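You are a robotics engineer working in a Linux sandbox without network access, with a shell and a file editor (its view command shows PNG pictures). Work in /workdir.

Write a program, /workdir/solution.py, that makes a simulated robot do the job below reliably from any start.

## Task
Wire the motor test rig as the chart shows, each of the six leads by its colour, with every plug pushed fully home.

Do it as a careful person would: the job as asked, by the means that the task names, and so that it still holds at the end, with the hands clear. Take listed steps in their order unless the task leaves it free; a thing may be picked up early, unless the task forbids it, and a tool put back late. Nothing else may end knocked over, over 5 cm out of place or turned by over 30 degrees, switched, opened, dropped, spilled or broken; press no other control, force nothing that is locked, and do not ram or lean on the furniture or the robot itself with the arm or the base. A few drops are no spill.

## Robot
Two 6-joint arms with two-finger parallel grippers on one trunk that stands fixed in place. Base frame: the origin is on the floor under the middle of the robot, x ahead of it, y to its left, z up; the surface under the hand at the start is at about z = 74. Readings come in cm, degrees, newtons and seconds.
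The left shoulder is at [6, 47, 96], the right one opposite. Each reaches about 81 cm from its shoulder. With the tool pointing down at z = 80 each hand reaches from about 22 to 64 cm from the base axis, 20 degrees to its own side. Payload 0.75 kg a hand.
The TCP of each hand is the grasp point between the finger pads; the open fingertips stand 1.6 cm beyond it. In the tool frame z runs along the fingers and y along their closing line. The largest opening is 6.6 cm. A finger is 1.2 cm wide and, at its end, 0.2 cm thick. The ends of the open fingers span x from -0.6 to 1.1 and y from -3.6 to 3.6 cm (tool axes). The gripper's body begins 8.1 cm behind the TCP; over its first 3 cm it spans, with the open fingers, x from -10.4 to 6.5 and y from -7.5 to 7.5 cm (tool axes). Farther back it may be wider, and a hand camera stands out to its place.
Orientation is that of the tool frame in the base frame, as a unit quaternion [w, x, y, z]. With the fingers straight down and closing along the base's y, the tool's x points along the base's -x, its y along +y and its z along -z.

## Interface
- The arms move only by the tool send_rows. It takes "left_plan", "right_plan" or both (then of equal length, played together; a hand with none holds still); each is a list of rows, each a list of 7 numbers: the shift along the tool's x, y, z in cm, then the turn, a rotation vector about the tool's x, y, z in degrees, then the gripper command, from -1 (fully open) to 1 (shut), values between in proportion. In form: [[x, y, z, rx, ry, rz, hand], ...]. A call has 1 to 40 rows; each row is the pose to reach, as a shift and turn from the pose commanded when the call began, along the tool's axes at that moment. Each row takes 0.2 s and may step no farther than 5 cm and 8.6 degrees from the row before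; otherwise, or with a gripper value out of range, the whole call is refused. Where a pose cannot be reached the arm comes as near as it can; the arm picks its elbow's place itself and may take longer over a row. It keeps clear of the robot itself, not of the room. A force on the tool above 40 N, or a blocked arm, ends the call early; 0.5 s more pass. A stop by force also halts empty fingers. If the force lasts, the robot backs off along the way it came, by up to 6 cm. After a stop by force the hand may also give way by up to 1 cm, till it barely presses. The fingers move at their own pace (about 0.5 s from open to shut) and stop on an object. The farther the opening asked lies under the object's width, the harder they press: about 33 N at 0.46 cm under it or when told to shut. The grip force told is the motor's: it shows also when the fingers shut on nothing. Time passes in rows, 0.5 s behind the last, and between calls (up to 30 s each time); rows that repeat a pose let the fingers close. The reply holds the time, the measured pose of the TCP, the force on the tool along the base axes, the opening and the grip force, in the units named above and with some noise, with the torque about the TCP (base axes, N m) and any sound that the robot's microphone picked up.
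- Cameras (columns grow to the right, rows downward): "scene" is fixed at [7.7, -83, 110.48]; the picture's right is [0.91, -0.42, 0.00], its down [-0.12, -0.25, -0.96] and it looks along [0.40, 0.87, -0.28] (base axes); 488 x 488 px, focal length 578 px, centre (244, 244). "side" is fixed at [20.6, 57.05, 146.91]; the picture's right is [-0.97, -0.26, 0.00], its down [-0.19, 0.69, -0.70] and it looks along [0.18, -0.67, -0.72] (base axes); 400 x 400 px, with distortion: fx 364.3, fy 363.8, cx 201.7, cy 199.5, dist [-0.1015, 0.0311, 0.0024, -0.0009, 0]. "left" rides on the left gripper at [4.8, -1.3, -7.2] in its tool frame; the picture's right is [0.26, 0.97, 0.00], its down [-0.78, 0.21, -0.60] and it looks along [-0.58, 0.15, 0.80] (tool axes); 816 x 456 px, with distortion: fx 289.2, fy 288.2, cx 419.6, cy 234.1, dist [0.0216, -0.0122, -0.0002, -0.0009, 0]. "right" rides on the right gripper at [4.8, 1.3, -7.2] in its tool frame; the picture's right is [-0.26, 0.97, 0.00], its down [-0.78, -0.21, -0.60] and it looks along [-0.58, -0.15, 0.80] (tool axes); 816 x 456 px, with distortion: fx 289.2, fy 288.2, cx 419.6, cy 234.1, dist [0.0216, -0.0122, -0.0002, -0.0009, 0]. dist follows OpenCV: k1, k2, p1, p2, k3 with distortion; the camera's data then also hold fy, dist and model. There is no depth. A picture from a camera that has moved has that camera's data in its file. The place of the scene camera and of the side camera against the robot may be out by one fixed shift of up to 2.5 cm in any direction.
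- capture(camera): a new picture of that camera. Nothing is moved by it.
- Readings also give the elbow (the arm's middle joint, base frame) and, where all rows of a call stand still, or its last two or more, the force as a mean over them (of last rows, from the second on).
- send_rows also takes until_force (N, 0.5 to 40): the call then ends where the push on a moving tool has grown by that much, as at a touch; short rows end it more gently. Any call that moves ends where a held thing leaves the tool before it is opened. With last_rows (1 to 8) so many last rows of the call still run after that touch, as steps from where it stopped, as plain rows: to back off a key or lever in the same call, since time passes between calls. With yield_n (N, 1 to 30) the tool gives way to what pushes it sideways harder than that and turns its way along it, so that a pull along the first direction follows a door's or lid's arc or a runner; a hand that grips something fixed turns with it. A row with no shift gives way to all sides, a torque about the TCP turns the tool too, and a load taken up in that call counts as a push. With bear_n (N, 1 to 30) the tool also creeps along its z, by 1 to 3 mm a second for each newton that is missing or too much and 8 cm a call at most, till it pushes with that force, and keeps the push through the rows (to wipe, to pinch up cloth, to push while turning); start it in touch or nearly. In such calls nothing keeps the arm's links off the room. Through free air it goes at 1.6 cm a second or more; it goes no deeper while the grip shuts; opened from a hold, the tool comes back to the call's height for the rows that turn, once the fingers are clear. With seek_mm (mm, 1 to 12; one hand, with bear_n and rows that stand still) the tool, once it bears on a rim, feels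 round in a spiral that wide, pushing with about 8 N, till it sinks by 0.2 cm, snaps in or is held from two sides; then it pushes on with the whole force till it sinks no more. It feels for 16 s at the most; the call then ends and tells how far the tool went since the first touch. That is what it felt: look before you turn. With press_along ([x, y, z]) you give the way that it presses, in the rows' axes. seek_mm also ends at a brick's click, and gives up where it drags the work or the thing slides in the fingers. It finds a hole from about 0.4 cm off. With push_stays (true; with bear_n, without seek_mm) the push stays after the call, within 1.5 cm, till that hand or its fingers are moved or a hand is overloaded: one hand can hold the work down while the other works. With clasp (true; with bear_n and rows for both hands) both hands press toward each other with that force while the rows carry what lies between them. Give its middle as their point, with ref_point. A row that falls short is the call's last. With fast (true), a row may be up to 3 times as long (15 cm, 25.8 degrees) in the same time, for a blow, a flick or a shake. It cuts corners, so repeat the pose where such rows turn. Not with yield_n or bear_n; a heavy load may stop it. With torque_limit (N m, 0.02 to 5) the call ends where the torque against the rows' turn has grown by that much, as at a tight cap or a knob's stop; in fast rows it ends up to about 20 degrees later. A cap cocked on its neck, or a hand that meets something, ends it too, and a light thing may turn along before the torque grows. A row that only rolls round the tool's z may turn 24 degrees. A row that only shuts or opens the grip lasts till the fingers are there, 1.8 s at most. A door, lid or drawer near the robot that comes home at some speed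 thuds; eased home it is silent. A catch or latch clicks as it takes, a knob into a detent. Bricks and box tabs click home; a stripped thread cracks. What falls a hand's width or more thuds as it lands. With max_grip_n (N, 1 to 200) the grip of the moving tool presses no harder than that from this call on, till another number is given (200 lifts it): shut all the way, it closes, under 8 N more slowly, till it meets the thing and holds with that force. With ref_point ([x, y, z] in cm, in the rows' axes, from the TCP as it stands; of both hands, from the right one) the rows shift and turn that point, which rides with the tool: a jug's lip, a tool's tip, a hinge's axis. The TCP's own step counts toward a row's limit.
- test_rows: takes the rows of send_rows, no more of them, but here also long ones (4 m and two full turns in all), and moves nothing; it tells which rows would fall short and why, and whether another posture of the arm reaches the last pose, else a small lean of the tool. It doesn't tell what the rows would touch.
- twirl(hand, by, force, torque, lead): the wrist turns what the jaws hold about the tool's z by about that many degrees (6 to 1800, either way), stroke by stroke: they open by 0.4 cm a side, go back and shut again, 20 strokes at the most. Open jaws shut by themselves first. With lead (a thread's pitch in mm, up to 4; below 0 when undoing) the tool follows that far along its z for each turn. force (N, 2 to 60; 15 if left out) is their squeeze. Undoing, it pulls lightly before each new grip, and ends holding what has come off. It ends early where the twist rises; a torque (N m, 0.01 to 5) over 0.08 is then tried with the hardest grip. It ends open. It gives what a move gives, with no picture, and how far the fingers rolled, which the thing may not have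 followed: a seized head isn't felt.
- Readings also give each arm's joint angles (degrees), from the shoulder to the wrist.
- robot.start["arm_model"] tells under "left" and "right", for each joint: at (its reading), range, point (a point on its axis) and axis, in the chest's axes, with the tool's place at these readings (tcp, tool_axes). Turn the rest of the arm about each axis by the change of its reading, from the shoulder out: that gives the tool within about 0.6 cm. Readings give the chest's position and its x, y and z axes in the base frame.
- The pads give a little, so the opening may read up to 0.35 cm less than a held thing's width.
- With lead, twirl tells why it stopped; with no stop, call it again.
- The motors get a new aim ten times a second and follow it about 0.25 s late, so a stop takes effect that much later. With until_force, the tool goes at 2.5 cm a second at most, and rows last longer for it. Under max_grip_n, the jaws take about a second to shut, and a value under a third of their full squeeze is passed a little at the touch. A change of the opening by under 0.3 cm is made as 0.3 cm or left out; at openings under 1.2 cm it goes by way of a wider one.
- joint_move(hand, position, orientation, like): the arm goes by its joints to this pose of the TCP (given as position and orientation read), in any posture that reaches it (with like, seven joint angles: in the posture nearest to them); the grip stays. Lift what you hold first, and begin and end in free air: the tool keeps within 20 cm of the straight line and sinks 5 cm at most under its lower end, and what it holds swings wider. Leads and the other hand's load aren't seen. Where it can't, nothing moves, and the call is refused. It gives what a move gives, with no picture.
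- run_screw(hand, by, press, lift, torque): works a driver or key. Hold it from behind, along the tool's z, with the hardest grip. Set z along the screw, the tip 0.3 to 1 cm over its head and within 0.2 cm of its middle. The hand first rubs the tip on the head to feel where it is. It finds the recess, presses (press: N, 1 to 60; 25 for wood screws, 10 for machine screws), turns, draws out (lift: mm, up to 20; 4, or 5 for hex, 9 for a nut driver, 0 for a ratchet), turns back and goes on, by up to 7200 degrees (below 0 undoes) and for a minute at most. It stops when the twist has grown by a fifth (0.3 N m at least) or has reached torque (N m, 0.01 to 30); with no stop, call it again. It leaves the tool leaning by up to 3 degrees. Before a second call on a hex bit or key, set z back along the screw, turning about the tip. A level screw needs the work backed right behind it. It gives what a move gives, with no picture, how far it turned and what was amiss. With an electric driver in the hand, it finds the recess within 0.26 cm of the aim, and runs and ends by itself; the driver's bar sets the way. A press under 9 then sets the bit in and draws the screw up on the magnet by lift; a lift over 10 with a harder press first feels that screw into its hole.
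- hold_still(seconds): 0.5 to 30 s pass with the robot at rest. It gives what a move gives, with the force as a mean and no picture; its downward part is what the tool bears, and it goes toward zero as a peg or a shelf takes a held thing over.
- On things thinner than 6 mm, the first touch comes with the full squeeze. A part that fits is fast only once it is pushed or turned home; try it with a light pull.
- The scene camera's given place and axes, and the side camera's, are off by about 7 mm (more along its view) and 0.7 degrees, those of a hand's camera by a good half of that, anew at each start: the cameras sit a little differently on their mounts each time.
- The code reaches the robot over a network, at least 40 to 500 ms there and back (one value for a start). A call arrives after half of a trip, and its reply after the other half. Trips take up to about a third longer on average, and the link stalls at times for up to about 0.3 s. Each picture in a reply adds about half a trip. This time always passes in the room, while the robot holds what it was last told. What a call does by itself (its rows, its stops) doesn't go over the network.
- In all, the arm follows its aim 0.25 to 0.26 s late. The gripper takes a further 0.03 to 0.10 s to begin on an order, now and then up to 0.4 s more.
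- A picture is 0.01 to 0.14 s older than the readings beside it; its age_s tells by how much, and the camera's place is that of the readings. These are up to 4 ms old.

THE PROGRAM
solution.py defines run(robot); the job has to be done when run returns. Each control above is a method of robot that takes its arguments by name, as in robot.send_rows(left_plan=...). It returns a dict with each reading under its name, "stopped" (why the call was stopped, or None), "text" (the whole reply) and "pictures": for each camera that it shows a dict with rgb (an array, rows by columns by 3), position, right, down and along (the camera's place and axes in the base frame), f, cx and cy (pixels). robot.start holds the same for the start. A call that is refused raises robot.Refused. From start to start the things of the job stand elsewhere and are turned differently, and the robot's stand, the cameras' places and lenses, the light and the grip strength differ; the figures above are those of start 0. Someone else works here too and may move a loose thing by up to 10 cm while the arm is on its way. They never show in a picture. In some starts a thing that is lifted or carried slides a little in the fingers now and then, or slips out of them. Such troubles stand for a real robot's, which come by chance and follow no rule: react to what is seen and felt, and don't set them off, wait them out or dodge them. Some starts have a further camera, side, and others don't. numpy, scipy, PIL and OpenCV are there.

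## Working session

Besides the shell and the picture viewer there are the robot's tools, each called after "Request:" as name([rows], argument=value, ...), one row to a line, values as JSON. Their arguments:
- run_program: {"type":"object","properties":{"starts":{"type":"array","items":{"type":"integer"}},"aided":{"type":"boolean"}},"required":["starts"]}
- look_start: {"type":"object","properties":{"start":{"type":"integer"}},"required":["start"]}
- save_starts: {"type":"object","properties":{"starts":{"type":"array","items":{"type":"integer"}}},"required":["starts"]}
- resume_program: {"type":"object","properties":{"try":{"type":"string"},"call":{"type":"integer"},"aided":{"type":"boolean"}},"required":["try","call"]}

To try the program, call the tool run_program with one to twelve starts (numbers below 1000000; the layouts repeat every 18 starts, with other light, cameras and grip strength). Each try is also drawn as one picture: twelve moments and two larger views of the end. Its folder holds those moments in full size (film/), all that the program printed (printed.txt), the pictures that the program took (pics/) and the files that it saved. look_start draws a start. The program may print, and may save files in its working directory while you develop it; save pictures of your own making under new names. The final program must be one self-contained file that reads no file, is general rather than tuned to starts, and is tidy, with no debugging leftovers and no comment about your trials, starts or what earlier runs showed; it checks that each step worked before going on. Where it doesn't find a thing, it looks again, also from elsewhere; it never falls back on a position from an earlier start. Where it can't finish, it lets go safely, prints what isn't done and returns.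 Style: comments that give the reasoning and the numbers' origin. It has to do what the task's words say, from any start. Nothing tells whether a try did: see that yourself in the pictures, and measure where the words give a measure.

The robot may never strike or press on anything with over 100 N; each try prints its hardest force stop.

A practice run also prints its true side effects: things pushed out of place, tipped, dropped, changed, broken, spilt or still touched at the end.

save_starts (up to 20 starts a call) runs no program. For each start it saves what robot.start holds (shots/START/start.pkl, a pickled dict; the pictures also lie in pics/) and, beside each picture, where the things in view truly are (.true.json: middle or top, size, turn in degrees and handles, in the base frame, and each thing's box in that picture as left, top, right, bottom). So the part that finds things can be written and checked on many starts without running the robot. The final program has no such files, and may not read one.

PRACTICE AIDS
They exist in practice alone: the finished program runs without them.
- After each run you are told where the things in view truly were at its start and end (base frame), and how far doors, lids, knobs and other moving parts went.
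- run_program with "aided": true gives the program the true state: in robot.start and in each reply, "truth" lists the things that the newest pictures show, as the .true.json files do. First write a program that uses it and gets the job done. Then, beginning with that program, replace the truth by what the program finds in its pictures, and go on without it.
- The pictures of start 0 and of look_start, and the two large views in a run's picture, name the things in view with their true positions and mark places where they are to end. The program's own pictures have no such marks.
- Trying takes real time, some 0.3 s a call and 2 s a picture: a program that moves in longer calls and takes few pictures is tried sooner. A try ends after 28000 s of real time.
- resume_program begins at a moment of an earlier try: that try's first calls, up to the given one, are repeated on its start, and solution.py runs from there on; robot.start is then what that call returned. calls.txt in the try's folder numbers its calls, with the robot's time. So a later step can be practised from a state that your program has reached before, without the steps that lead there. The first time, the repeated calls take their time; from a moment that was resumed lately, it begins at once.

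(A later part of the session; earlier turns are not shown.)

```bash
cd /workdir; sed -n 1,420p solution.py
```

```text
"""Wires the motor test rig: each of the six leads goes from the driver unit to the unit that the chart names.

A socket catches a plug's tip from only about a millimetre off, while the arms' readings are out by several
millimetres and degrees. So everything is measured with the hand cameras, from close by:

1. Both hands look round. The fingers' edges tell where each camera sits on its hand, and spots seen from
   several poses tell the offsets of the joints. The same pictures show the row of units and the leads.
2. Lead by lead, a loose plug is found by its colour and measured by fitting its shape to the pictures' edges.
   If it lies clear and within reach it is taken by its body; if not, it is first moved to a better place.
3. Before the socket, the held plug and the socket are measured in the same pictures, so that the arm's
   errors cancel. The plug is lined up and pushed ever harder until it is heard to snap in.
4. All twelve sockets are then looked at. A plug that stands out is pushed home and a missing one is fetched,
   until a look at all of them finds nothing to do.
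"""
import contextlib
import copy
import functools
import itertools
from collections import Counter
from typing import NamedTuple

import cv2
import numpy as np
from numpy.linalg import inv, norm
from scipy.ndimage import gaussian_filter1d, map_coordinates
from scipy.spatial import ConvexHull
from scipy.spatial.transform import Rotation

TABLE = 74.0  # the stated height; the exact one comes from the fit of the rig

# How an outline shows in a picture: weights of the step in red, green and blue towards the inside,
# of a step of any colour, and of a thin light line.
EDGE = (0, 0, 0, 1, 0)
LINE = (0, 0, 0, 0, 1)
LIGHT = (1 / 3, 1 / 3, 1 / 3, 0, 0)
DARK = (-1 / 3, -1 / 3, -1 / 3, 0, 0)


# ------------------------------------------------------------------ geometry
# Poses are 4 x 4 matrices, lengths are in cm, and angles in degrees unless marked otherwise.

def rot(vector):
    """Rotation matrix of a rotation vector in degrees."""
    return cv2.Rodrigues(np.radians(np.asarray(vector, float)))[0]


def rotvec(matrix):
    return Rotation.from_matrix(matrix).as_rotvec(degrees=True)


def pose(position=(0, 0, 0), rotation=None):
    out = np.eye(4)
    out[:3, 3] = position
    if rotation is not None:
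        out[:3, :3] = rotation
    return out


def flat_pose(position, heading):
    return pose(position, rot([0, 0, heading]))


def apply(frame, points):
    return np.asarray(points, float) @ frame[:3, :3].T + frame[:3, 3]


def nudged(frame, twist):
    """The frame after a shift and a turn, both given in its own axes."""
    return frame @ pose(twist[:3], rot(twist[3:]))


def between(start, end):
    """The shift and turn that lead from one frame to the other, in the axes of the first."""
    step = inv(start) @ end
    return np.r_[step[:3, 3], rotvec(step[:3, :3])]


def heading_of(frame):
    return np.degrees(np.arctan2(frame[1, 0], frame[0, 0]))


def wrapped(angle):
    return (angle + 180) % 360 - 180


def unit(vectors):
    return vectors / (norm(vectors, axis=-1, keepdims=True) + 1e-12)


# ------------------------------------------------------------------ one arm's kinematics

class Kinematics:
    """One arm's chain, taken from the arm model, and what is known of the errors in its readings.

    The true joint angles are the read ones plus constant offsets, and the camera sits on the true
    tool at the pose mount. Both start from the given values and are calibrated from pictures.
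    """

    def __init__(self, hand, start):
        self.hand, self.side = hand, 1 if hand == "left" else -1
        model = start["arm_model"][hand]
        used = [k for k, (low, high) in enumerate(model["range"]) if high > low]
        self.limits = np.array(model["range"], float)[used]
        points = np.array(model["point"], float)[used]
        self.shoulder = points[1] + np.round(start["chest position"], 1)
        self.upper, self.fore = norm(points[2] - points[1]), norm(points[4] - points[2])
        self.wrist = norm(np.array(model["tcp"]) - points[4])
        bend = np.degrees(np.arccos(unit(points[2] - points[1]) @ unit(points[4] - points[2])))
        self.crook = model["at"][used[2]] - bend  # the elbow's reading when the arm is straight
        self.offsets = np.zeros(6)
        self.given_mount = inv(read_pose(start, hand)) @ camera_pose(start["pictures"][hand])
        self.mount = self.seen_mount = self.given_mount

    def forward(self, joints):
        """The tool's pose at some joint angles."""
        waist, shoulder, elbow, roll, pitch, spin = joints
        upper = rot([0, 0, -self.side * waist]) @ rot([0, shoulder + self.crook, 0])
        fore = upper @ rot([0, elbow - self.crook, 0])
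        tool = fore @ rot([0, 0, -self.side * roll]) @ rot([0, pitch, 0]) @ rot([0, 0, -self.side * spin])
        return pose(self.shoulder + self.upper * upper[:, 2] + self.fore * fore[:, 2] + self.wrist * tool[:, 2], tool)

    def inverse(self, tool):
        """The joint angles for a tool pose, with the elbow up and the wrist bent down."""
        to_wrist = tool[:3, 3] - self.wrist * tool[:3, 2] - self.shoulder
        waist = np.degrees(np.arctan2(to_wrist[1], to_wrist[0]))
        cosine = (to_wrist @ to_wrist - self.upper ** 2 - self.fore ** 2) / (2 * self.upper * self.fore)
        bend = np.arccos(np.clip(cosine, -1, 1))
        lean = np.arctan2(norm(to_wrist[:2]), to_wrist[2]) - np.arctan2(self.fore * np.sin(bend),
                                                                      self.upper + self.fore * np.cos(bend))
        rest = (rot([0, 0, waist]) @ rot([0, np.degrees(lean + bend), 0])).T @ tool[:3, :3]
        roll, spin = np.degrees([np.arctan2(rest[1, 2], rest[0, 2]), np.arctan2(rest[2, 1], -rest[2, 0])])
        return np.array([-self.side * waist, np.degrees(lean) - self.crook, np.degrees(bend) + self.crook,
                         -self.side * roll, np.degrees(np.arccos(np.clip(rest[2, 2], -1, 1))), -self.side * spin])

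    def slack(self, tool):
        """How far the wrist stays short of the straight arm's length at this pose."""
        return self.upper + self.fore - norm(tool[:3, 3] - self.wrist * tool[:3, 2] - self.shoulder)

    def view(self, picture, gap):
        # The camera's reading has finer steps than the tool's, so the joint angles are taken from it.
        return View(picture, self, self.inverse(camera_pose(picture) @ inv(self.given_mount)), gap)


def read_pose(reply, hand):
    w, x, y, z = reply[hand + "_orientation"]
    return pose(reply[hand + "_position"], Rotation.from_quat([x, y, z, w]).as_matrix())


def camera_pose(picture):
    axes = np.array([picture["right"], picture["down"], picture["along"]], float).T
    return pose(picture["position"], Rotation.from_matrix(axes).as_matrix())


# ------------------------------------------------------------------ fitting solid models to pictures

class Solid:
    """A convex part: the hull of some points, grown by a radius.

    look says how its outline shows: EDGE as any change of colour, LINE as a thin light line, a colour
    direction as a step up along it towards the inside, and None if the part merely hides others.
    """

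    def __init__(self, points, radius=0.0, look=EDGE, weight=1.0):
        self.points, self.radius, self.look, self.weight = np.array(points, float), radius, look, weight
        self.planes = None
        if np.linalg.matrix_rank(self.points - self.points[0], tol=1e-6) == 3:
            self.planes = np.unique(ConvexHull(self.points).equations.round(6), axis=0) - [0, 0, 0, radius]

    def outline(self, eye, step):
        """Points of the silhouette as seen from eye, step degrees apart, with their outward normals."""
        rays = self.points - eye
        ahead = unit(unit(rays).mean(0))
        side = unit(np.cross(ahead, [0.31, 0.53, 0.79]))  # any direction across the line of sight will do
        flat = rays @ np.c_[side, np.cross(ahead, side)] / np.maximum(rays @ ahead, 1e-3)[:, None]
        order = cv2.convexHull((flat * 1e3).astype(np.float32), returnPoints=False)[:, 0]
        a, b = self.points[order], self.points[np.roll(order, -1)]
        normals = unit(np.cross(b - eye, a - eye))
        length = np.degrees(norm(np.cross(unit(a - eye), unit(b - eye)), axis=1))
        count = np.ceil(length / step - 0.25).astype(int).clip(0)
        which = np.repeat(np.arange(len(a)), count)
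        share = (np.arange(len(which)) - np.repeat(np.cumsum(count) - count, count) + 0.5) / count[which]
        return a[which] + share[:, None] * (b - a)[which] + self.radius * normals[which], normals[which]

    def holds(self, points, margin=0.0):
        return (points @ self.planes[:, :3].T + self.planes[:, 3] < margin).all(1)

    def hides(self, eye, points, margin=0.0):
        """Which of the points lie behind or inside this part, grown by the margin."""
        if self.planes is None:
            return np.zeros(len(points), bool)
        outside = self.planes[:, :3] @ eye + self.planes[:, 3] - margin
        rate = (points - eye) @ self.planes[:, :3].T
        cross = -outside / np.where(np.abs(rate) < 1e-9, 1e-9, rate)
        enter = np.where(rate < 0, cross, 0).max(1)
        return (enter < np.where(rate >= 0, cross, np.inf).min(1)) & (enter < 1)


def box(x, y, z, radius=0.0, **how):
    """A box with rounded edges, from its extent along each axis."""
    spans = [{low + radius, high - radius} if high > low else {low} for low, high in (x, y, z)]
    return Solid(list(itertools.product(*spans)), radius, **how)


def rod(axis, spans, centre=(0, 0, 0), **how):
    """A cylinder, cone or disc along an axis, from (place along it, radius) pairs."""
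    angle = np.linspace(0, 2 * np.pi, 16, endpoint=False)
    rings = [np.c_[np.full(16, at), radius * np.cos(angle), radius * np.sin(angle)] for at, radius in spans]
    return Solid(np.roll(np.vstack(rings), axis, axis=1) + centre, **how)


class View:
    """A hand camera's picture, freed of distortion, with the joint angles and opening that go with it."""

    def __init__(self, picture, arm, joints, gap):
        self.arm, self.joints, self.gap = arm, joints, gap
        self.spots, self.matches = None, {}
        self.focal = np.array([picture["f"], picture.get("fy", picture["f"])], float)
        self.centre = np.array([picture["cx"], picture["cy"]], float)
        self.rgb = np.ascontiguousarray(picture["rgb"][..., :3])
        self.size = self.rgb.shape[1::-1]
        lens = np.array([[self.focal[0], 0, self.centre[0]], [0, self.focal[1], self.centre[1]], [0, 0, 1]])
        maps = cv2.initUndistortRectifyMap(lens, np.array(picture.get("dist", np.zeros(5)), float), None, lens,
                                           self.size, cv2.CV_32FC1)
        self.rgb = cv2.remap(self.rgb, *maps, cv2.INTER_CUBIC, borderMode=cv2.BORDER_REPLICATE)
        self.refresh()

    def refresh(self):
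        """Works out the camera's pose under the arm's present calibration."""
        self.tool = self.arm.forward(self.joints + self.arm.offsets)
        self.camera = self.tool @ self.arm.mount

    def from_tool(self):
        """The same picture with the tool's frame taken for the room's, in which a held thing stands still."""
        twin = copy.copy(self)
        twin.tool, twin.camera = np.eye(4), self.arm.mount
        return twin

    def pixels(self, local):
        return local[:, :2] / np.maximum(local[:, 2:], 1e-3) * self.focal + self.centre

    def project(self, points):
        return self.pixels(apply(inv(self.camera), points))

    def rays(self, pixels):
        return np.c_[(pixels - self.centre) / self.focal, np.ones(len(pixels))] @ self.camera[:3, :3].T

    def colours(self, pixels):
        grid = (pixels if pixels.ndim == 3 else pixels[None]).astype(np.float32)
        out = cv2.remap(self.rgb, grid, None, cv2.INTER_LINEAR, borderMode=cv2.BORDER_REPLICATE)
        return out.reshape(*pixels.shape[:-1], 3).astype(np.float32)

    def inside(self, pixels, border=4):
        return ((pixels > border) & (pixels < np.array(self.size) - 1 - border)).all(-1)

    def shows(self, points, margin=0.15):
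        """Which points of the room are in the picture and not behind the fingers."""
        seen = self.inside(self.project(points))
        local, eye = apply(inv(self.tool), points), self.arm.mount[:3, 3]
        for side in (1, -1):
            mirror, shift = np.array([1, side, 1]), np.array([0, self.gap / 2, 0])
            for part in FINGER:
                seen &= ~part.hides(eye * mirror - shift, local * mirror - shift, margin)
        return seen


def edge_offsets(view, pixels, normals, looks, reach):
    """For each outline point, how many pixels outward the picture has its edge, and that edge's contrast."""
    steps = np.arange(-reach - 1.5, reach + 1.6, 0.5)
    line = pixels[:, None] + steps[:, None] * normals[:, None]
    along = normals[:, None, ::-1] * [1, -1]
    profile = sum(view.colours(line + k * along) for k in (-1, 0, 1)) / 3
    profile = gaussian_filter1d(profile, 1.0 + reach / 8, axis=1)
    slope = profile[:, :-4] - profile[:, 4:]
    grey = profile.mean(2)
    response = np.einsum("nsc,nc->ns", slope, looks[:, :3])
    response += looks[:, 3:4] * norm(slope, axis=2) / np.sqrt(3)
    response += looks[:, 4:5] * (2 * grey[:, 2:-2] - grey[:, :-4] - grey[:, 4:]) * 2
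    before, here, after, steps = response[:, :-2], response[:, 1:-1], response[:, 2:], steps[3:-3]
    # Of the peaks, a near and fairly strong one beats a far and somewhat stronger one.
    merit = np.where((here >= before) & (here > after), np.sqrt(here.clip(0)), 0) * np.exp(-0.7 * (steps / reach) ** 2)
    best = np.arange(len(pixels)), merit.argmax(1)
    bend = np.minimum(before[best] + after[best] - 2 * here[best], -1e-6)
    return steps[best[1]] + 0.25 * (before[best] - after[best]) / bend, np.where(merit[best] > 0, here[best], 0)


def visible_outline(view, solids, frame, step=0.6, fingers=True):
    """The outline points that a view can see, in the model's frame, with their normals and their parts.

    0.6 degrees are three pixels, the stretch of an edge that edge_offsets averages over.
    """
    eye = apply(inv(frame), view.camera[:3, 3])
    shown = [k for k, solid in enumerate(solids) if solid.look is not None]
    pieces = [solids[k].outline(eye, step) for k in shown]
    points, normals = (np.vstack([piece[k] for piece in pieces]) for k in (0, 1))
    owner = np.repeat(shown, [len(piece[0]) for piece in pieces])
    # Tested a little outside the outline and in front of it, so that the surface a part sits on does not hide it.
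    probe = points + 0.05 * normals + 0.12 * unit(eye - points)
    keep = view.shows(apply(frame, points), 0.05) if fingers else view.inside(view.project(apply(frame, points)))
    for k, solid in enumerate(solids):
        # Against a part of its own colour, an outline does not show even if it lies in front.
        alike = np.array([other.look == solid.look != EDGE for other in solids])[owner, None]
        keep &= (owner == k) | ~solid.hides(eye, np.where(alike, 2 * probe - eye, probe))
    return points[keep], normals[keep], owner[keep]


def edge_rows(view, solids, frame, reach, **how):
    """Compares a model's outline with a picture.

    Gives for each outline point how its pixel moves with a nudge of the model, how far off the
    picture's edge is, how much it should count and which part it belongs to.
    """
    points, normals, owner = visible_outline(view, solids, frame, **how)
    if not len(points):
        return np.zeros((0, 6)), np.zeros(0), np.zeros(0), owner
    to_camera = inv(view.camera) @ frame
    local, across = apply(to_camera, points), normals @ to_camera[:2, :3].T
    looks = np.array([solid.look or (0,) * 5 for solid in solids], float)[owner]
    offset, contrast = edge_offsets(view, view.pixels(local), unit(across), looks, reach)
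    scale = view.focal[0] / (local[:, 2] * norm(across, axis=1))
    motion = scale[:, None] * np.c_[normals, np.radians(np.cross(points, normals))]
    # Steps of under 4 grey levels are grain; from 15 on an edge counts in full.
    weight = ((contrast - 4) / 11).clip(0, 1) * np.array([solid.weight for solid in solids])[owner]
    return motion, offset, weight, owner


class Fit(NamedTuple):
    frame: np.ndarray
    share: float  # the share of the visible outline that lies on an edge of the picture
    count: int    # the number of visible outline points


def fit_model(views, solids, frame, sigma, reaches=(6, 4, 3, 2, 2), prior=None, **how):
    """Moves a model until its outline lies on the edges of the pictures.

    solids is a list of parts, or a function that gives one for a view. sigma says how far the pose may
    stray from the prior along and about each of its own axes. Each round searches for edges over one of
    the reaches, in pixels, so the first has to cover the error of the starting pose.
    """
    prior = frame if prior is None else prior
    stiffness = np.diag(1 / np.square(sigma))
    for reach in reaches:
        rows = [edge_rows(view, solids(view) if callable(solids) else solids, frame, reach, **how) for view in views]
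        motion, offset, weight = (np.concatenate([row[k] for row in rows]) for k in range(3))
        step, back, left = np.zeros(6), between(frame, prior), offset
        for _ in range(4):
            # Neighbouring points share their errors, so each is trusted to no better than a pixel.
            robust = weight / (1 + (left / (0.3 * reach)) ** 2) ** 2 / max(1, 0.3 * reach) ** 2
            normal = motion.T @ (robust[:, None] * motion) + stiffness
            step = np.linalg.solve(normal, motion.T @ (robust * offset) + stiffness @ back)
            left = offset - motion @ step
        frame = nudged(frame, step)
    share = float(np.sum((weight > 0.15) * np.exp(-0.5 * left ** 2)) / max(len(left), 1))
    return Fit(frame, share, len(left))


# ------------------------------------------------------------------ the hand and its calibration

# The finger on the +y side in the tool's frame, with the jaws shut (measured from the hand camera's pictures).
# These hulls cover it generously and tell what it hides: the wedge, the round knuckle and the root.
FINGER = [
    Solid([(-0.14, 0, 1.66), (0.87, 0, 1.68), (-0.14, 0.2, 1.66), (0.85, 0.2, 1.68), (-2.96, 0.78, -6),
           (2.0, 0.6, -4.2), (2.06, 2.9, -4.5), (-2.4, 3.2, -6)], look=None),
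    rod(1, [(0.62, 1.15), (3.5, 1.15)], (1.75, 0, -4.95), look=None),
    box((-3.0, 2.0), (0.78, 3.9), (-8.0, -5.6), look=None),
]
# The three straight edges that always stand out against the background: front, tip and back.
FINGER_EDGES = np.array([[(-0.22, 0.016, 1.41), (-2.31, 0.597, -4.25)],
                         [(-0.09, -0.008, 1.65), (0.81, 0.003, 1.675)],
                         [(0.854, 0.245, 1.57), (1.344, 1.32, -0.89)]])


def finger_edges(view):
    shift = [0, view.gap / 2, 0]
    return [Solid((edge + shift) * [1, side, 1]) for edge in FINGER_EDGES for side in (1, -1)]


def calibrate_mount(arm, views):
    """Finds where the camera sits on the tool from the fingers' edges; tells whether they were found."""
    for view in views:
        view.camera = arm.given_mount
    # The stated error of a hand camera is about 4 mm and 0.4 degrees, up to 40 pixels at the fingers.
    guesses = [pose([x, y, 0]) for x in (-0.4, 0, 0.4) for y in (-0.5, 0, 0.5)]
    fits = [fit_model(views, finger_edges, guess, [0.5, 0.5, 0.5, 0.6, 0.6, 0.6], (16, 10, 6, 3, 2),
                      prior=np.eye(4), fingers=False, step=1.0) for guess in guesses]
    best = max(fits, key=lambda fit: fit.share)
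    arm.mount = arm.seen_mount = inv(best.frame) @ arm.given_mount
    for view in views:
        view.refresh()
    return best.share > 0.6


def keypoints(view):
    """Directions (in the camera's axes) and descriptors of the distinct spots outside the fingers."""
    if view.spots is None:
        grey = cv2.cvtColor(view.rgb, cv2.COLOR_RGB2GRAY)
        grey = (255 * (grey / 255) ** 0.7).astype(np.uint8)
        found, described = cv2.SIFT_create(1500, contrastThreshold=0.025).detectAndCompute(grey, None)
        # SIFT doubles the picture first, which shifts its results by a quarter pixel.
        pixels = np.array([spot.pt for spot in found]).reshape(-1, 2) - 0.25
        described = np.zeros((0, 128), np.float32) if described is None else described
        free = view.shows(view.camera[:3, 3] + 30 * view.rays(pixels), 0.25)
        view.spots = ((pixels[free] - view.centre) / view.focal,
                      np.sqrt(described[free] / (described[free].sum(1, keepdims=True) + 1e-9)))
    return view.spots


def matched_spots(first, second):
    """The spots that two pictures share, checked for being consistent with some camera motion."""
    if second not in first.matches:
        (here, looks), (there, others) = keypoints(first), keypoints(second)
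        first.matches[second] = np.zeros((0, 4))
        if min(len(here), len(there)) >= 15:
            likeness = looks @ others.T
            top = np.argsort(-likeness, axis=1)[:, :2]
            nearest, runner_up = (2 - 2 * np.take_along_axis(likeness, top, 1)).T
            mutual = likeness.argmax(0)[top[:, 0]] == np.arange(len(here))
            pairs = np.c_[here, there[top[:, 0]]][mutual & (nearest < 0.75 ** 2 * runner_up)]
            if len(pairs) >= 15:
                _, good = cv2.findEssentialMat(pairs[:, :2], pairs[:, 2:], np.eye(3), cv2.RANSAC, 0.999,
                                               1 / first.focal[0])
```

View /workdir/v/a.png

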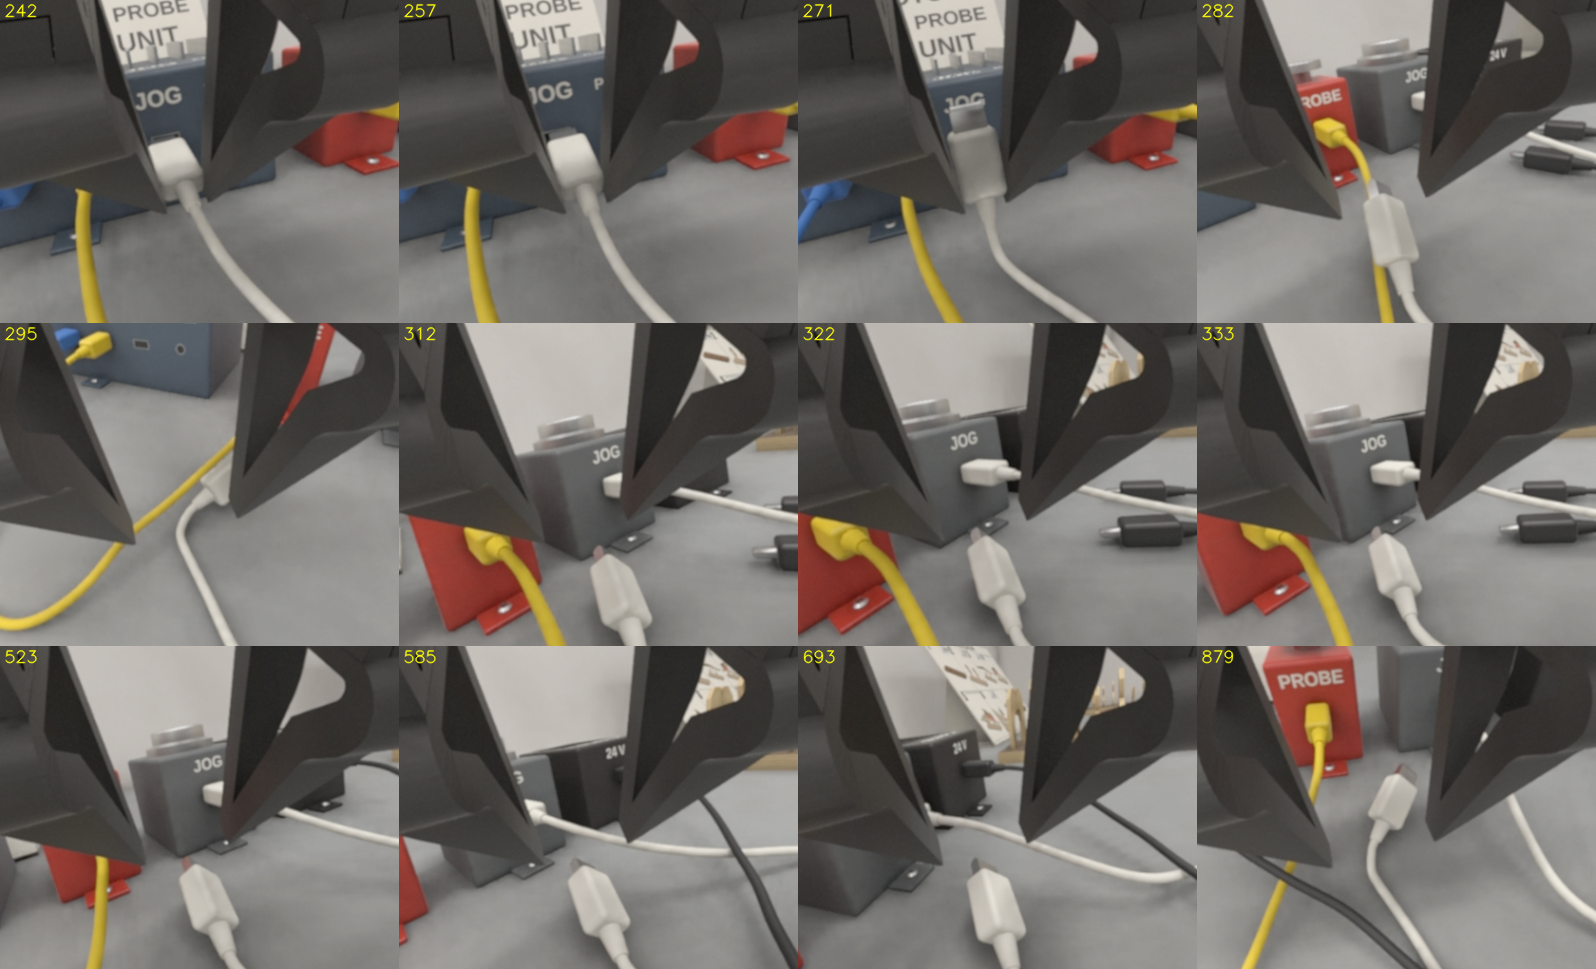

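```bash
cd /workdir; sed -n 420,900p solution.py
```

```text
                                               1 / first.focal[0])
                if good is not None and good.sum() >= 12:
                    first.matches[second] = pairs[good[:, 0] > 0]
    return first.matches[second]


def calibrate_joints(arms, views):
    """Finds the joint offsets under which the rays to matched spots meet; gives the median miss in pixels."""
    pairs = [(i, j, matched_spots(views[i], views[j])) for i, j in itertools.combinations(range(len(views)), 2)
             if 3 < norm(views[i].camera[:3, 3] - views[j].camera[:3, 3]) < 32]
    pairs = [(i, j, spots[::len(spots) // 60 + 1]) for i, j, spots in pairs if len(spots)]
    if len(pairs) < len(views):
        return np.inf
    first, second = (np.concatenate([np.full(len(pair[2]), pair[k]) for pair in pairs]) for k in (0, 1))
    spots = np.vstack([pair[2] for pair in pairs])
    here, there = np.c_[spots[:, :2], np.ones(len(spots))], np.c_[spots[:, 2:], np.ones(len(spots))]
    # The wrist's offsets reach several degrees; the mount is known from the fingers to about 0.4 mm and 0.2 degrees.
    sigma = np.tile([1.5, 1.5, 1.5, 5, 5, 5, 0.02, 0.02, 0.03, 0.1, 0.1, 0.1], len(arms))

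    def misses(values):
        for arm, own in zip(arms, (values * sigma).reshape(-1, 12)):
            arm.offsets, arm.mount = own[:6], pose(own[6:9], rot(own[9:])) @ arm.seen_mount
        for view in views:
            view.refresh()
        cameras = np.array([view.camera for view in views])
        axes_a, axes_b = cameras[first, :3, :3], cameras[second, :3, :3]
        ray_a, ray_b = np.einsum("nij,nj->ni", axes_a, here), np.einsum("nij,nj->ni", axes_b, there)
        base = cameras[second, :3, 3] - cameras[first, :3, 3]
        plane_a, plane_b = np.cross(base, ray_a), np.cross(base, ray_b)
        slopes = np.c_[np.einsum("ni,nij->nj", plane_a, axes_b[:, :, :2]),
                       np.einsum("ni,nij->nj", plane_b, axes_a[:, :, :2])]
        return views[0].focal[0] * (plane_a * ray_b).sum(1) / norm(slopes, axis=1)

    values = np.concatenate([np.r_[arm.offsets, np.zeros(6)] for arm in arms]) / sigma
    for tolerance in (30, 20, 10, 6, 4, 2, 1, 1, 0.6, 0.6, 0.6):
        miss = misses(values)
        slope = np.array([(misses(values + 1e-3 * step) - miss) / 1e-3 for step in np.eye(len(values))]).T
        # Each spot enters many pairs, so a single match is trusted to only four times the tolerance.
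        weight = 1 / (1 + (miss / tolerance) ** 2) ** 2 / (4 * tolerance) ** 2
        values = values - np.linalg.solve(slope.T @ (weight[:, None] * slope) + np.eye(len(values)),
                                          slope.T @ (weight * miss) + values)
    return float(np.median(np.abs(misses(values))))


# ------------------------------------------------------------------ the things of the job
# All sizes were measured by fitting these shapes to calibrated pictures.

BODY = 2.6      # length of a plug's body; a plug's frame lies in the body's front face, with x towards the tip
RELIEF = 1.0    # length of the strain relief behind the body
SOCKET_HEIGHT = 3.9


class Lead(NamedTuple):
    name: str
    look: tuple     # how its colour stands out
    contrast: float  # how far, as the logarithm of a ratio of colours; about two thirds of what is usual
    body: tuple     # half the width and half the height of a plug's body
    tip: tuple      # length and radius of a pin, or length, half width and half height of a tongue
    port: float     # its socket on the driver, to the left of the driver's middle
    device: str     # the unit that it goes to

    def solids(self):
        """A plug's body, tip and strain relief, and the first centimetre of its cable."""
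        (wide, high), (length, *section) = self.body, self.tip
        # The metal tips mirror their surroundings, so their edges count for less.
        if len(section) == 1:
            tip = rod(0, [(-0.1, section[0]), (length - 0.05, section[0])], weight=0.5)
        else:
            tip = box((-0.1, length), (-section[0], section[0]), (-section[1], section[1]), 0.02)
        return [box((0.02 - BODY, -0.01), (-wide, wide), (-high, high), 0.21, look=self.look), tip,
                rod(0, [(0.05 - BODY, 0.42), (-BODY - RELIEF, 0.27)], look=self.look),
                rod(0, [(0.05 - BODY - RELIEF, 0.2), (-BODY - RELIEF - 1, 0.2)], look=None)]


# The chart: each colour, its socket on the driver and the unit at its other end.
LEADS = [
    Lead("red", (0.6, -0.3, -0.3, 0, 0), 0.6, (0.84, 0.59), (0.8, 0.59, 0.25), 9.0, "X motor"),
    Lead("green", (-0.7, 1.0, -0.3, 0, 0), 0.25, (0.84, 0.59), (0.8, 0.59, 0.25), 5.4, "Y motor"),
    Lead("blue", (-0.6, -0.1, 0.7, 0, 0), 0.35, (0.84, 0.59), (0.8, 0.59, 0.25), 1.8, "Z motor"),
    Lead("yellow", (0.3, 0.3, -0.6, 0, 0), 0.7, (0.64, 0.64), (1.4, 0.17), -1.8, "probe"),
    Lead("white", LIGHT, 0.3, (0.84, 0.59), (0.9, 0.6, 0.225), -5.4, "jog unit"),
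    Lead("black", DARK, 0.55, (0.64, 0.64), (0.9, 0.26), -9.0, "supply"),
]


def casing(depth, half_width, height, radius):
    """A unit's box and the tab by which it is screwed down; the frame lies at the foot of its front, x inward."""
    return [box((0, depth), (-half_width, half_width), (0, height), radius), box((-1.6, 0.1), (-1.2, 1.2), (0, 0.17))]


def mouth(y, *size, x=0.0, look=LINE):
    """A socket's rim: round, with one size, or oblong, with two. It is what is aimed at, so it counts threefold."""
    if len(size) == 1:
        return rod(0, [(x, size[0])], (0, y, SOCKET_HEIGHT), look=look, weight=3)
    wide, high = size
    return box((x, x), (y - wide, y + wide), (SOCKET_HEIGHT - high, SOCKET_HEIGHT + high), look=look, weight=3)


MOTOR = casing(5.5, 2.73, 2.54, 0.15) + [
    box((-0.045, 1.35), (-1.2, 1.2), (2.54, 5.05), 0.08, look=LIGHT), mouth(0, 0.685, 0.322, x=-0.045, look=DARK),
    box((1.85, 5.34), (-2.05, 2.05), (2.54, 7.38), 0.2)]
UNITS = {
    "Y motor": MOTOR, "X motor": MOTOR, "Z motor": MOTOR,
    "driver": casing(8.9, 11.42, 7.3, 0.15) + [mouth(y, 0.7, 0.34) for y in (9.0, 5.4, 1.8)]
    + [mouth(-1.8, 0.25), mouth(-5.4, 0.7, 0.32), mouth(-9.0, 0.354)],
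    "probe": casing(5.0, 2.46, 6.85, 0.25) + [mouth(0, 0.26), rod(2, [(7.68, 1.69), (8.27, 1.69)], (2.55, 0, 0))],
    "jog unit": casing(8.0, 3.49, 6.93, 0.24) + [mouth(0, 0.7, 0.32)]
    + [rod(2, [(6.93, 2.72), (7.66, 2.72)], (4.05, 0, 0)), rod(2, [(7.66, 2.11), (8.68, 2.11)], (4.05, 0, 0))],
    "supply": casing(9.8, 3.92, 6.87, 0.2) + [mouth(0, 0.35)],
}
# The units are screwed down in one row. This is how far to the left of the driver's middle each one stands;
# the motors are told apart by the letters on them.
ROW = {"Y motor": 33.5, "X motor": 25.5, "Z motor": 17.5, "driver": 0, "probe": -17, "jog unit": -25.5, "supply": -35.5}


# ------------------------------------------------------------------ moving an arm

# The pushes with which a plug is tried, in newtons. The joints' friction adds up to ten more to the reading,
# and the robot stops a call at 40.
FORCES = (14, 20, 26, 32)


class Link:
    """The robot, its latest readings, which both arms share, and how many snaps have been heard."""

    def __init__(self, robot):
        self.robot, self.reply, self.snaps = robot, robot.start, 0


class Arm(Kinematics):
    """Moves the true tool, as against the read one, to poses in the base frame.

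    Friction makes each joint trail its command by about PLAY degrees in the way it last moved, around a
    sag that gravity sets. The command is put ahead by that much, and the sag is learnt from each move.
    """

    PLAY = np.array([0.1, 0.78, 0.4, 0.3, 0.25, 0.2])  # half the lag between going to and fro in free air
    STIFFNESS = np.array([57, 200, 260, 44, 70, 9])  # N m per radian, measured against the fixed rig

    def __init__(self, hand, link):
        super().__init__(hand, link.reply)
        self.link, self.grip = link, -1.0
        self.command = read_pose(link.reply, hand)
        self.sag = np.array([0, 0.4, -0.1, 0.2, 0.1, 0])
        self.astray = False  # whether the last free move ended farther off than play and sag explain

    @property
    def joints(self):
        return self.inverse(read_pose(self.link.reply, self.hand))

    @property
    def tool(self):
        return self.forward(self.joints + self.offsets)

    @property
    def gap(self):
        return self.link.reply[self.hand + "_finger_gap"]

    def look(self):
        return self.view(self.link.robot.capture(camera=self.hand)["pictures"][self.hand], self.gap)

    def send(self, commands, grip):
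        """Plays commanded poses as rows, split so that no step is longer than a row may be; tells whether all ran."""
        steps, link = [], self.link
        for before, after in zip([self.command] + commands, commands):
            twist = between(before, after)
            parts = int(max(norm(twist[:3]) / 4.8, norm(twist[3:]) / 8.2)) + 1  # the limits are 5 cm and 8.6 degrees
            steps += [nudged(before, twist * (k + 1) / parts) for k in range(parts)]
        for first in range(0, len(steps), 40):
            rows = [[*map(float, between(self.command, step)), float(grip)] for step in steps[first:first + 40]]
            try:
                link.reply = link.robot.send_rows(**{self.hand + "_plan": rows})
            except link.robot.Refused:
                return False
            link.snaps += "snap" in str(link.reply.get("heard"))
            self.command, self.grip = steps[first + len(rows) - 1], grip
            if link.reply["stopped"]:
                # After a stop the command is where the arm stands, unless it merely fell short of a row.
                self.command = reached = read_pose(link.reply, self.hand)
                if "row's line" in link.reply["stopped"]:
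                    self.command = min(steps, key=lambda step: norm(step[:3, 3] - reached[:3, 3]))
                return False
        return True

    def move(self, *targets, gap=None, stride=3.5, rest=0, free=True):
        """Goes through the poses on straight lines; tells whether it got there without a stop.

        gap is the opening on the way, stride the length of a row and rest the number of rows to wait at the
        end. Nothing is learnt from a move that is not free, as it may end on the table.
        """
        joints, commands = self.joints, []
        lead, travel = wrapped(self.inverse(self.command) - joints).clip(-2, 2), np.zeros(6)
        for before, after in zip([self.tool, *targets], targets):
            twist = between(before, after)
            parts = int(max(norm(twist[:3]) / stride, norm(twist[3:]) / 7)) + 1
            for k in range(parts):
                step = wrapped(self.inverse(nudged(before, twist * (k + 1) / parts)) - self.offsets - joints)
                travel = np.where(step * travel > 0, travel + step, step)
                # A joint that has hardly anywhere to go keeps the lead that it has.
                lead = lead + (np.abs(travel) / 0.15).clip(0, 1) * (np.sign(step) * self.PLAY - self.sag - lead)
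                joints = joints + step
                commands.append(self.forward(joints + lead))
        arrived = self.send(commands + commands[-1:] * rest, self.grip if gap is None else 1 - gap / 3.3)
        miss = wrapped(self.joints - joints)
        if arrived and free:
            off = between(targets[-1], self.tool)
            self.astray = norm(off[:3]) > 1.5 or norm(off[3:]) > 2.2
            self.sag = (self.sag + np.where(np.abs(travel) > 0.15, 0.5, 0) * miss.clip(-1, 1)).clip(-1.5, 1.5)
        return arrived

    def restate(self):
        """Gives the commanded pose outright; rows are relative to it, and it shifts where the arm cannot follow."""
        x, y, z, w = Rotation.from_matrix(self.command[:3, :3]).as_quat().tolist()
        posture = np.insert(self.inverse(self.command), 2, 0)  # the readings list a seventh joint, which is fixed
        with contextlib.suppress(self.link.robot.Refused):
            self.link.reply = self.link.robot.joint_move(hand=self.hand, position=self.command[:3, 3].tolist(),
                                                         orientation=[w, x, y, z], like=posture.tolist())

    def swing(self, start, end):
        """Poses on a straight line between two, turned so that the wrist's joints move evenly and it stays bent."""
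        first, last = self.inverse(start), self.inverse(end)
        tools = []
        for share in np.linspace(0, 1, 2 + int(np.abs(last - first).max() / 12))[1:]:
            position, joints = start[:3, 3] + share * (end - start)[:3, 3], first + share * (last - first)
            for _ in range(4):
                tool = pose(position, self.forward(joints)[:3, :3])
                joints[:3] += 0.5 * (self.inverse(tool) - joints)[:3]
            tools.append(tool)
        return tools[:-1] + [end]

    def lean(self, point, force):
        """How far each joint's command must lie ahead for a point that rides with the tool to exert a force."""
        joints = self.joints + self.offsets
        here = apply(self.forward(joints), point)
        shifts = np.array([apply(self.forward(joints + step), point) - here for step in 0.1 * np.eye(6)])
        levers = shifts / np.radians(0.1) / 100  # in metres
        return np.degrees(levers @ force / self.STIFFNESS)

    def set_gap(self, gap):
        """The gripper's command runs from -1 at an opening of 6.6 cm to 1 at none."""
        self.send([self.command], 1 - gap / 3.3)


class Rail:
    """Moves a point that rides with the tool along the x axis of the frame home; depths count from its origin.

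    held is the frame in the tool that is to lie parallel to home, and the point lies length ahead in it.
    The commands depend on the wanted depth and force alone, so the arm repeats a stroke to within 0.3 mm,
    and what one stroke misses by can be taken off the next.
    """

    def __init__(self, arm, home, held, length=0.0):
        self.arm, self.home, self.held, self.length = arm, home, held, length
        self.trim = np.zeros(3)
        self.rate = wrapped(arm.inverse(self.tool(0)) - arm.inverse(self.tool(-1)))  # of each joint, in degrees per cm

    @property
    def tip(self):
        return apply(inv(self.home) @ self.arm.tool @ self.held, [self.length, 0, 0])

    def tool(self, depth, aside=(0, 0)):
        return self.home @ pose(self.trim + [depth - self.length, *aside]) @ inv(self.held)

    def command(self, depth, way=1, force=0.0):
        """The commanded pose that brings the tip to a depth, going in (way 1) or out (-1), and presses there."""
        arm = self.arm
        # A joint that the stroke hardly moves would stick anywhere within its play, so it is given a run-up.
        run_up = (0.4 * arm.PLAY + 0.15 - np.abs(self.rate)).clip(0) * max(0, -0.15 - depth)
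        lead = np.copysign(1, self.rate) * (way * arm.PLAY - run_up) - arm.sag
        along, across = (arm.lean(self.held[:3, 3], self.home[:3, k]) for k in (0, 1))
        # The arm counts as blocked once the soft waist trails by about 7.5 degrees. What would need more
        # than 6.9 is pushed straight away from the shoulder instead, and the socket's wall takes the rest.
        excess = force * along[0] - np.clip(force * along[0], -6.9, 6.9)
        lean = force * along - (excess and excess / across[0]) * across
        return arm.forward(arm.inverse(self.tool(depth)) - arm.offsets + lead + lean)

    def line_up(self, aside, within):
        """Repeats the last of the approach until it ends just short of depth 0, this far off the axis."""
        for gain in (0.9, 0.6, 0.5, 0.5, 0):
            back = [self.command(depth, -1) for depth in (-0.9, -1.5, -1.5)]
            if not self.arm.send(back + [self.command(depth) for depth in np.linspace(-1.4, -0.15, 6)], self.arm.grip):
                return False
            miss = self.tip - [-0.15, *aside]
            # In free air a stroke misses by 6 mm at most; by more, it has met something.
            if (np.abs(miss) < within).all() or norm(miss) > 0.8:
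                break
            self.trim -= gain * miss
        return norm(miss) < 0.5 and norm(miss[1:]) < 0.25

    def press(self, depth, forces=(0, 0, 0, 0, 0)):
        """Goes on to a depth in four rows and stays there, with a force for each row; tells whether all ran."""
        depths = np.interp(range(len(forces)), (0, 3), (min(self.tip[0] + 0.2, depth), depth))
        done = self.arm.send([self.command(at, 1, force) for at, force in zip(depths, forces)], self.arm.grip)
        return done

    def push_home(self, forces=FORCES):
        """Presses a held plug ever harder while its tip is in the socket; tells whether it was heard to snap in."""
        link, snaps = self.arm.link, self.arm.link.snaps
        if self.tip[0] < 0.3:
            # A light push first lets the chamfer guide the tip in.
            self.press(0.55, (0, 2.7, 5.3, 8, 8))
        for force in forces:
            # The force is taken off within the call, as the robot may shift the command of an arm left straining.
            self.press(self.length + 0.1, np.interp(range(11), (0, 3, 7, 10), (8, force, force, 0)))
            # Against the face, the give of arm and pads alone reads as up to half a centimetre of depth.
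            # Well beyond the tip's length, it is the plug that gives way in the fingers.
            if link.snaps > snaps or not 0.5 < self.tip[0] < self.length + 0.35:
                break
        return link.snaps > snaps

    def withdraw(self):
        """Draws the tip out, with a light pull if need be; tells whether it came."""
        for depth in (-1.5, -3.0):
            self.arm.send([self.command(at, -1) for at in np.linspace(self.tip[0], depth, 4)], self.arm.grip)
            if self.tip[0] < 0.1:
                return True
        self.press(self.tip[0])
        return False


# ------------------------------------------------------------------ the first look round

def tool_pose(position, heading=0.0, pitch=0.0, roll=0.0):
    """The tool with its fingers down, closing across the heading, and swung forward by the pitch."""
    return pose(position, rot([0, 0, heading]) @ rot([roll, 0, 0]) @ rot([0, -pitch, 0]) @ np.diag([-1.0, 1, -1]))


def parked(arm):
    """High up and to the side, clear of the leads and of the other arm."""
    return tool_pose([30, 40 * arm.side, 100], 0, -10)


# Place, heading, pitch, roll and opening of the left hand, mirrored for the right one. They stay well
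# above the leads and short of the rig, and bend every joint both ways so that its offset shows.
SURVEY = [
    (35, 38, 90, 0, -15, 0, 1.3), (36, 30, 88, -30, 0, 0, 3.6), (41, 38, 85, 10, 15, 0, 6.6),
    (34, 30, 94, 20, 5, 8, 6.6), (41, 26, 84, 15, 30, -8, 6.6), (33, 18, 93, 0, -15, 0, 6.6),
    (40, 16, 88, -30, 20, 10, 6.6), (41, 10, 84, 20, 35, 0, 6.6), (34, 6, 92, -10, 0, -10, 6.6),
    (40, 2, 84, 5, 38, 0, 6.6), (37, -2, 87, -25, 25, 0, 6.6),
]


def look_round(arm, shift):
    """Pictures from the survey's poses, all shifted by so much; each is taken at rest, as pictures lag the readings."""
    views, side = [], arm.side
    for x, y, z, heading, pitch, roll, gap in SURVEY:
        arm.move(pose(shift) @ tool_pose([x, y * side, z], heading * side, pitch, roll * side), gap=gap, rest=2)
        views.append(arm.look())
    arm.move(parked(arm))
    return views


# ------------------------------------------------------------------ finding the rig and the plugs

CELL = 0.2    # the side of a cell in maps of the table
STRIDE = 0.5  # the step in which a cable is followed


def map_points(low, high, height):
    """The points of a level map between two corners, indexed by x and y."""
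    x, y = (np.arange(a, b, CELL) for a, b in zip(low, high))
    return np.stack(np.meshgrid(x, y, [height], indexing="ij"), -1)[:, :, 0]


def shades(view, points, blocked=None):
    """A picture laid on a map, as the logarithm of each colour over the table's, and how much each cell counts."""
    flat = points.reshape(-1, 3)
    rays = flat - view.camera[:3, 3]
    # Beyond 50 cm a cable is only two pixels wide, and seen at under 17 degrees its height shifts it by a centimetre.
    seen = (unit(rays)[:, 2] < -0.3) & (norm(rays, axis=1) < 50) & view.inside(view.project(flat))
    seen[seen] = view.shows(flat[seen])
    seen = seen.reshape(points.shape[:2]) & (True if blocked is None else ~blocked)
    colours = view.colours(view.project(flat).reshape(*seen.shape, 2))
    if seen.sum() < 400:
        return 0 * colours, 0.0 * seen
    colours[~seen] = table = np.median(colours[seen], axis=0)
    if blocked is not None:
        # With the rig left out, most of any 7 cm square is bare table, which evens out the shadows.
        table = cv2.medianBlur(colours.astype(np.uint8), 35)
    steepness = (-rays[:, 2] / norm(rays, axis=1) ** 2).reshape(seen.shape)
    return np.log((colours + 8) / (table + 8.0)), seen * steepness ** 2


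def turned_template(shape, reach, heading):
    """Samples a function of a thing's own x and y on map cells, with the thing turned to the heading."""
    x, y = np.meshgrid(*[np.arange(-int(r / CELL), int(r / CELL) + 1) * CELL for r in reach], indexing="ij")
    cosine, sine = np.cos(np.radians(heading)), np.sin(np.radians(heading))
    kernel = shape(cosine * x + sine * y, cosine * y - sine * x)
    return (kernel / np.abs(kernel[kernel > 0]).sum()).astype(np.float32)


def rig_template(x, y):
    """Positive just inside the units' fronts and negative on the table before and between them."""
    inside = sum(np.abs(y - place) < UNITS[name][0].points[:, 1].max() for name, place in ROW.items()) * (x > 0)
    band = (np.abs(x) < 2) & (y > -43) & (y < 40)
    return band * (inside - inside[band].mean())


def find_rig(views):
    """The frame of each unit, from where the row stands dark against the table; None if it is not seen."""
    points = map_points((38, -75), (72, 65), TABLE)  # beyond the leads, as far as the arms reach
    laid = [shades(view, points) for view in views]
    dark = sum(weight * (-shade.min(2) / 0.5).clip(0, 1) for shade, weight in laid) / (sum(w for _, w in laid) + 1e-9)
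    headings = np.arange(-12, 12.1, 0.75)
    scores = np.array([cv2.filter2D(dark.astype(np.float32), -1, turned_template(rig_template, (12, 44), heading),
                                    borderType=cv2.BORDER_CONSTANT) for heading in headings])
    turn, *cell = np.unravel_index(scores.argmax(), scores.shape)
    if scores.max() < 0.3:
        return None
    row = flat_pose(points[tuple(cell)], headings[turn])
    whole = [Solid(part.points + [0, place, 0], part.radius, part.look) for name, place in ROW.items()
             for part in UNITS[name]]
    fit = fit_model(views[::2], whole, row, [1, 1, 0.5, 0.5, 0.5, 2], (10, 6, 4, 3), step=1.5)
    return {name: fit.frame @ pose([0, place, 0]) for name, place in ROW.items()} if fit.share > 0.3 else None


def placed(solids, frame):
    """The same parts in the frame's parent, where they only hide things."""
    return [Solid(apply(frame, part.points), part.radius, None) for part in solids]


def likeness(shade, lead):
    """From 0 to 1: whether the colours that are strong in the lead stand above those that are weak in it."""
    look = np.array(lead.look[:3])
    strong = shade[..., look > 0].min(-1) if (look > 0).any() else 0
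    weak = shade[..., look < 0].max(-1) if (look < 0).any() else 0
    lead_over = (strong - weak).astype(np.float32)
    # Measured against the strongest spot within a centimetre, which keeps a thing apart from its own shadow.
    peak = np.maximum(cv2.dilate(cv2.blur(lead_over, (2, 2)), np.ones((11, 11))), lead.contrast)
    return ((lead_over / peak - 0.5) / 0.3).clip(0, 1)


class TableMap:
    """Where each lead's colour lies on the table in front of the rig, as some pictures show it."""

    def __init__(self, views, row, hiders):
        self.views, self.level = views, row[2, 3]
        sides = [view.camera[1, 3] for view in views]
        self.points = map_points((row[0, 3] - 34, min(sides) - 24), (row[0, 3] + 4, max(sides) + 24), self.level + 0.7)
        flat, total, self.weight = self.points.reshape(-1, 3), 0, 1e-12
        for view in views:
            eye = view.camera[:3, 3]
            ground = eye + (flat - eye) * (eye[2] - self.level) / (eye[2] - flat[:, 2:])
            depth, along = apply(inv(row), ground)[:, :2].T
            # The table's free part ends 33 cm before the row and 50 cm to either side of the driver.
            blocked = (depth > -0.3) | (depth < -33) | (np.abs(along) > 50)
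            near = ~blocked & (depth > -7)
            for part in hiders:
                blocked[near] |= part.hides(eye, ground[near], 0.3)
            shade, weight = shades(view, self.points, blocked.reshape(self.points.shape[:2]))
            # Contact shadows pass for the black lead; only what is darker still counts as being in the way.
            darkest = ((-shade.max(2) - 0.65) / 0.25).clip(0, 1)
            total = total + weight * np.array([likeness(shade, lead) for lead in LEADS] + [darkest])
            self.weight = self.weight + weight
        *colours, darkest = (total / self.weight).astype(np.float32)
        self.colour = dict(zip(LEADS, colours))
        self.solid = {lead: np.minimum(darkest, colour) if lead.look == DARK else colour
                      for lead, colour in self.colour.items()}

    def at(self, layer, points):
        cells = (points[..., :2] - self.points[0, 0, :2]) / CELL
        return map_coordinates(layer, np.moveaxis(cells, -1, 0), order=1)

    def covered(self, frame, x, y, leads=LEADS, unseen=0.0):
        """How many square cm of a rectangle in a level frame the leads cover."""
        points = apply(frame, map_points((x[0], y[0]), (x[1] + 1e-6, y[1] + 1e-6), 0))
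        taken = np.max([self.at(self.solid[lead], points) for lead in leads], axis=0)
        return np.where(self.at(self.weight, points) > 1e-9, taken, unseen).sum() * CELL ** 2

    def trace(self, lead, plug, most=34):
        """Follows the cable back from a plug; gives level frames along it, STRIDE apart and facing the plug."""
        frames = [flat_pose(apply(plug, [-BODY - RELIEF / 2, 0, 0]), heading_of(plug))]
        probe = np.array([[(-back, side, 0) for back in np.arange(0.3, 1.6, 0.2)] for side in (0, 0.45, -0.45)])
        seen = 1
        # Where other leads hide it, the cable is taken to run straight on for up to 2.5 cm.
        while len(frames) < min(most, seen + 6):
            turned = [frames[-1] @ flat_pose((0, 0, 0), turn) for turn in (0, 4, -4, 8, -8, 13, -13, 19, -19, 26, -26)]
            match = [self.at(self.colour[lead], apply(frame, probe)).mean(1) @ [1, -0.4, -0.4] for frame in turned]
            frames.append(turned[np.argmax(match) if max(match) > 0.25 else 0] @ pose([-STRIDE, 0, 0]))
            seen = len(frames) if max(match) > 0.25 else seen
        return frames[:seen]
```

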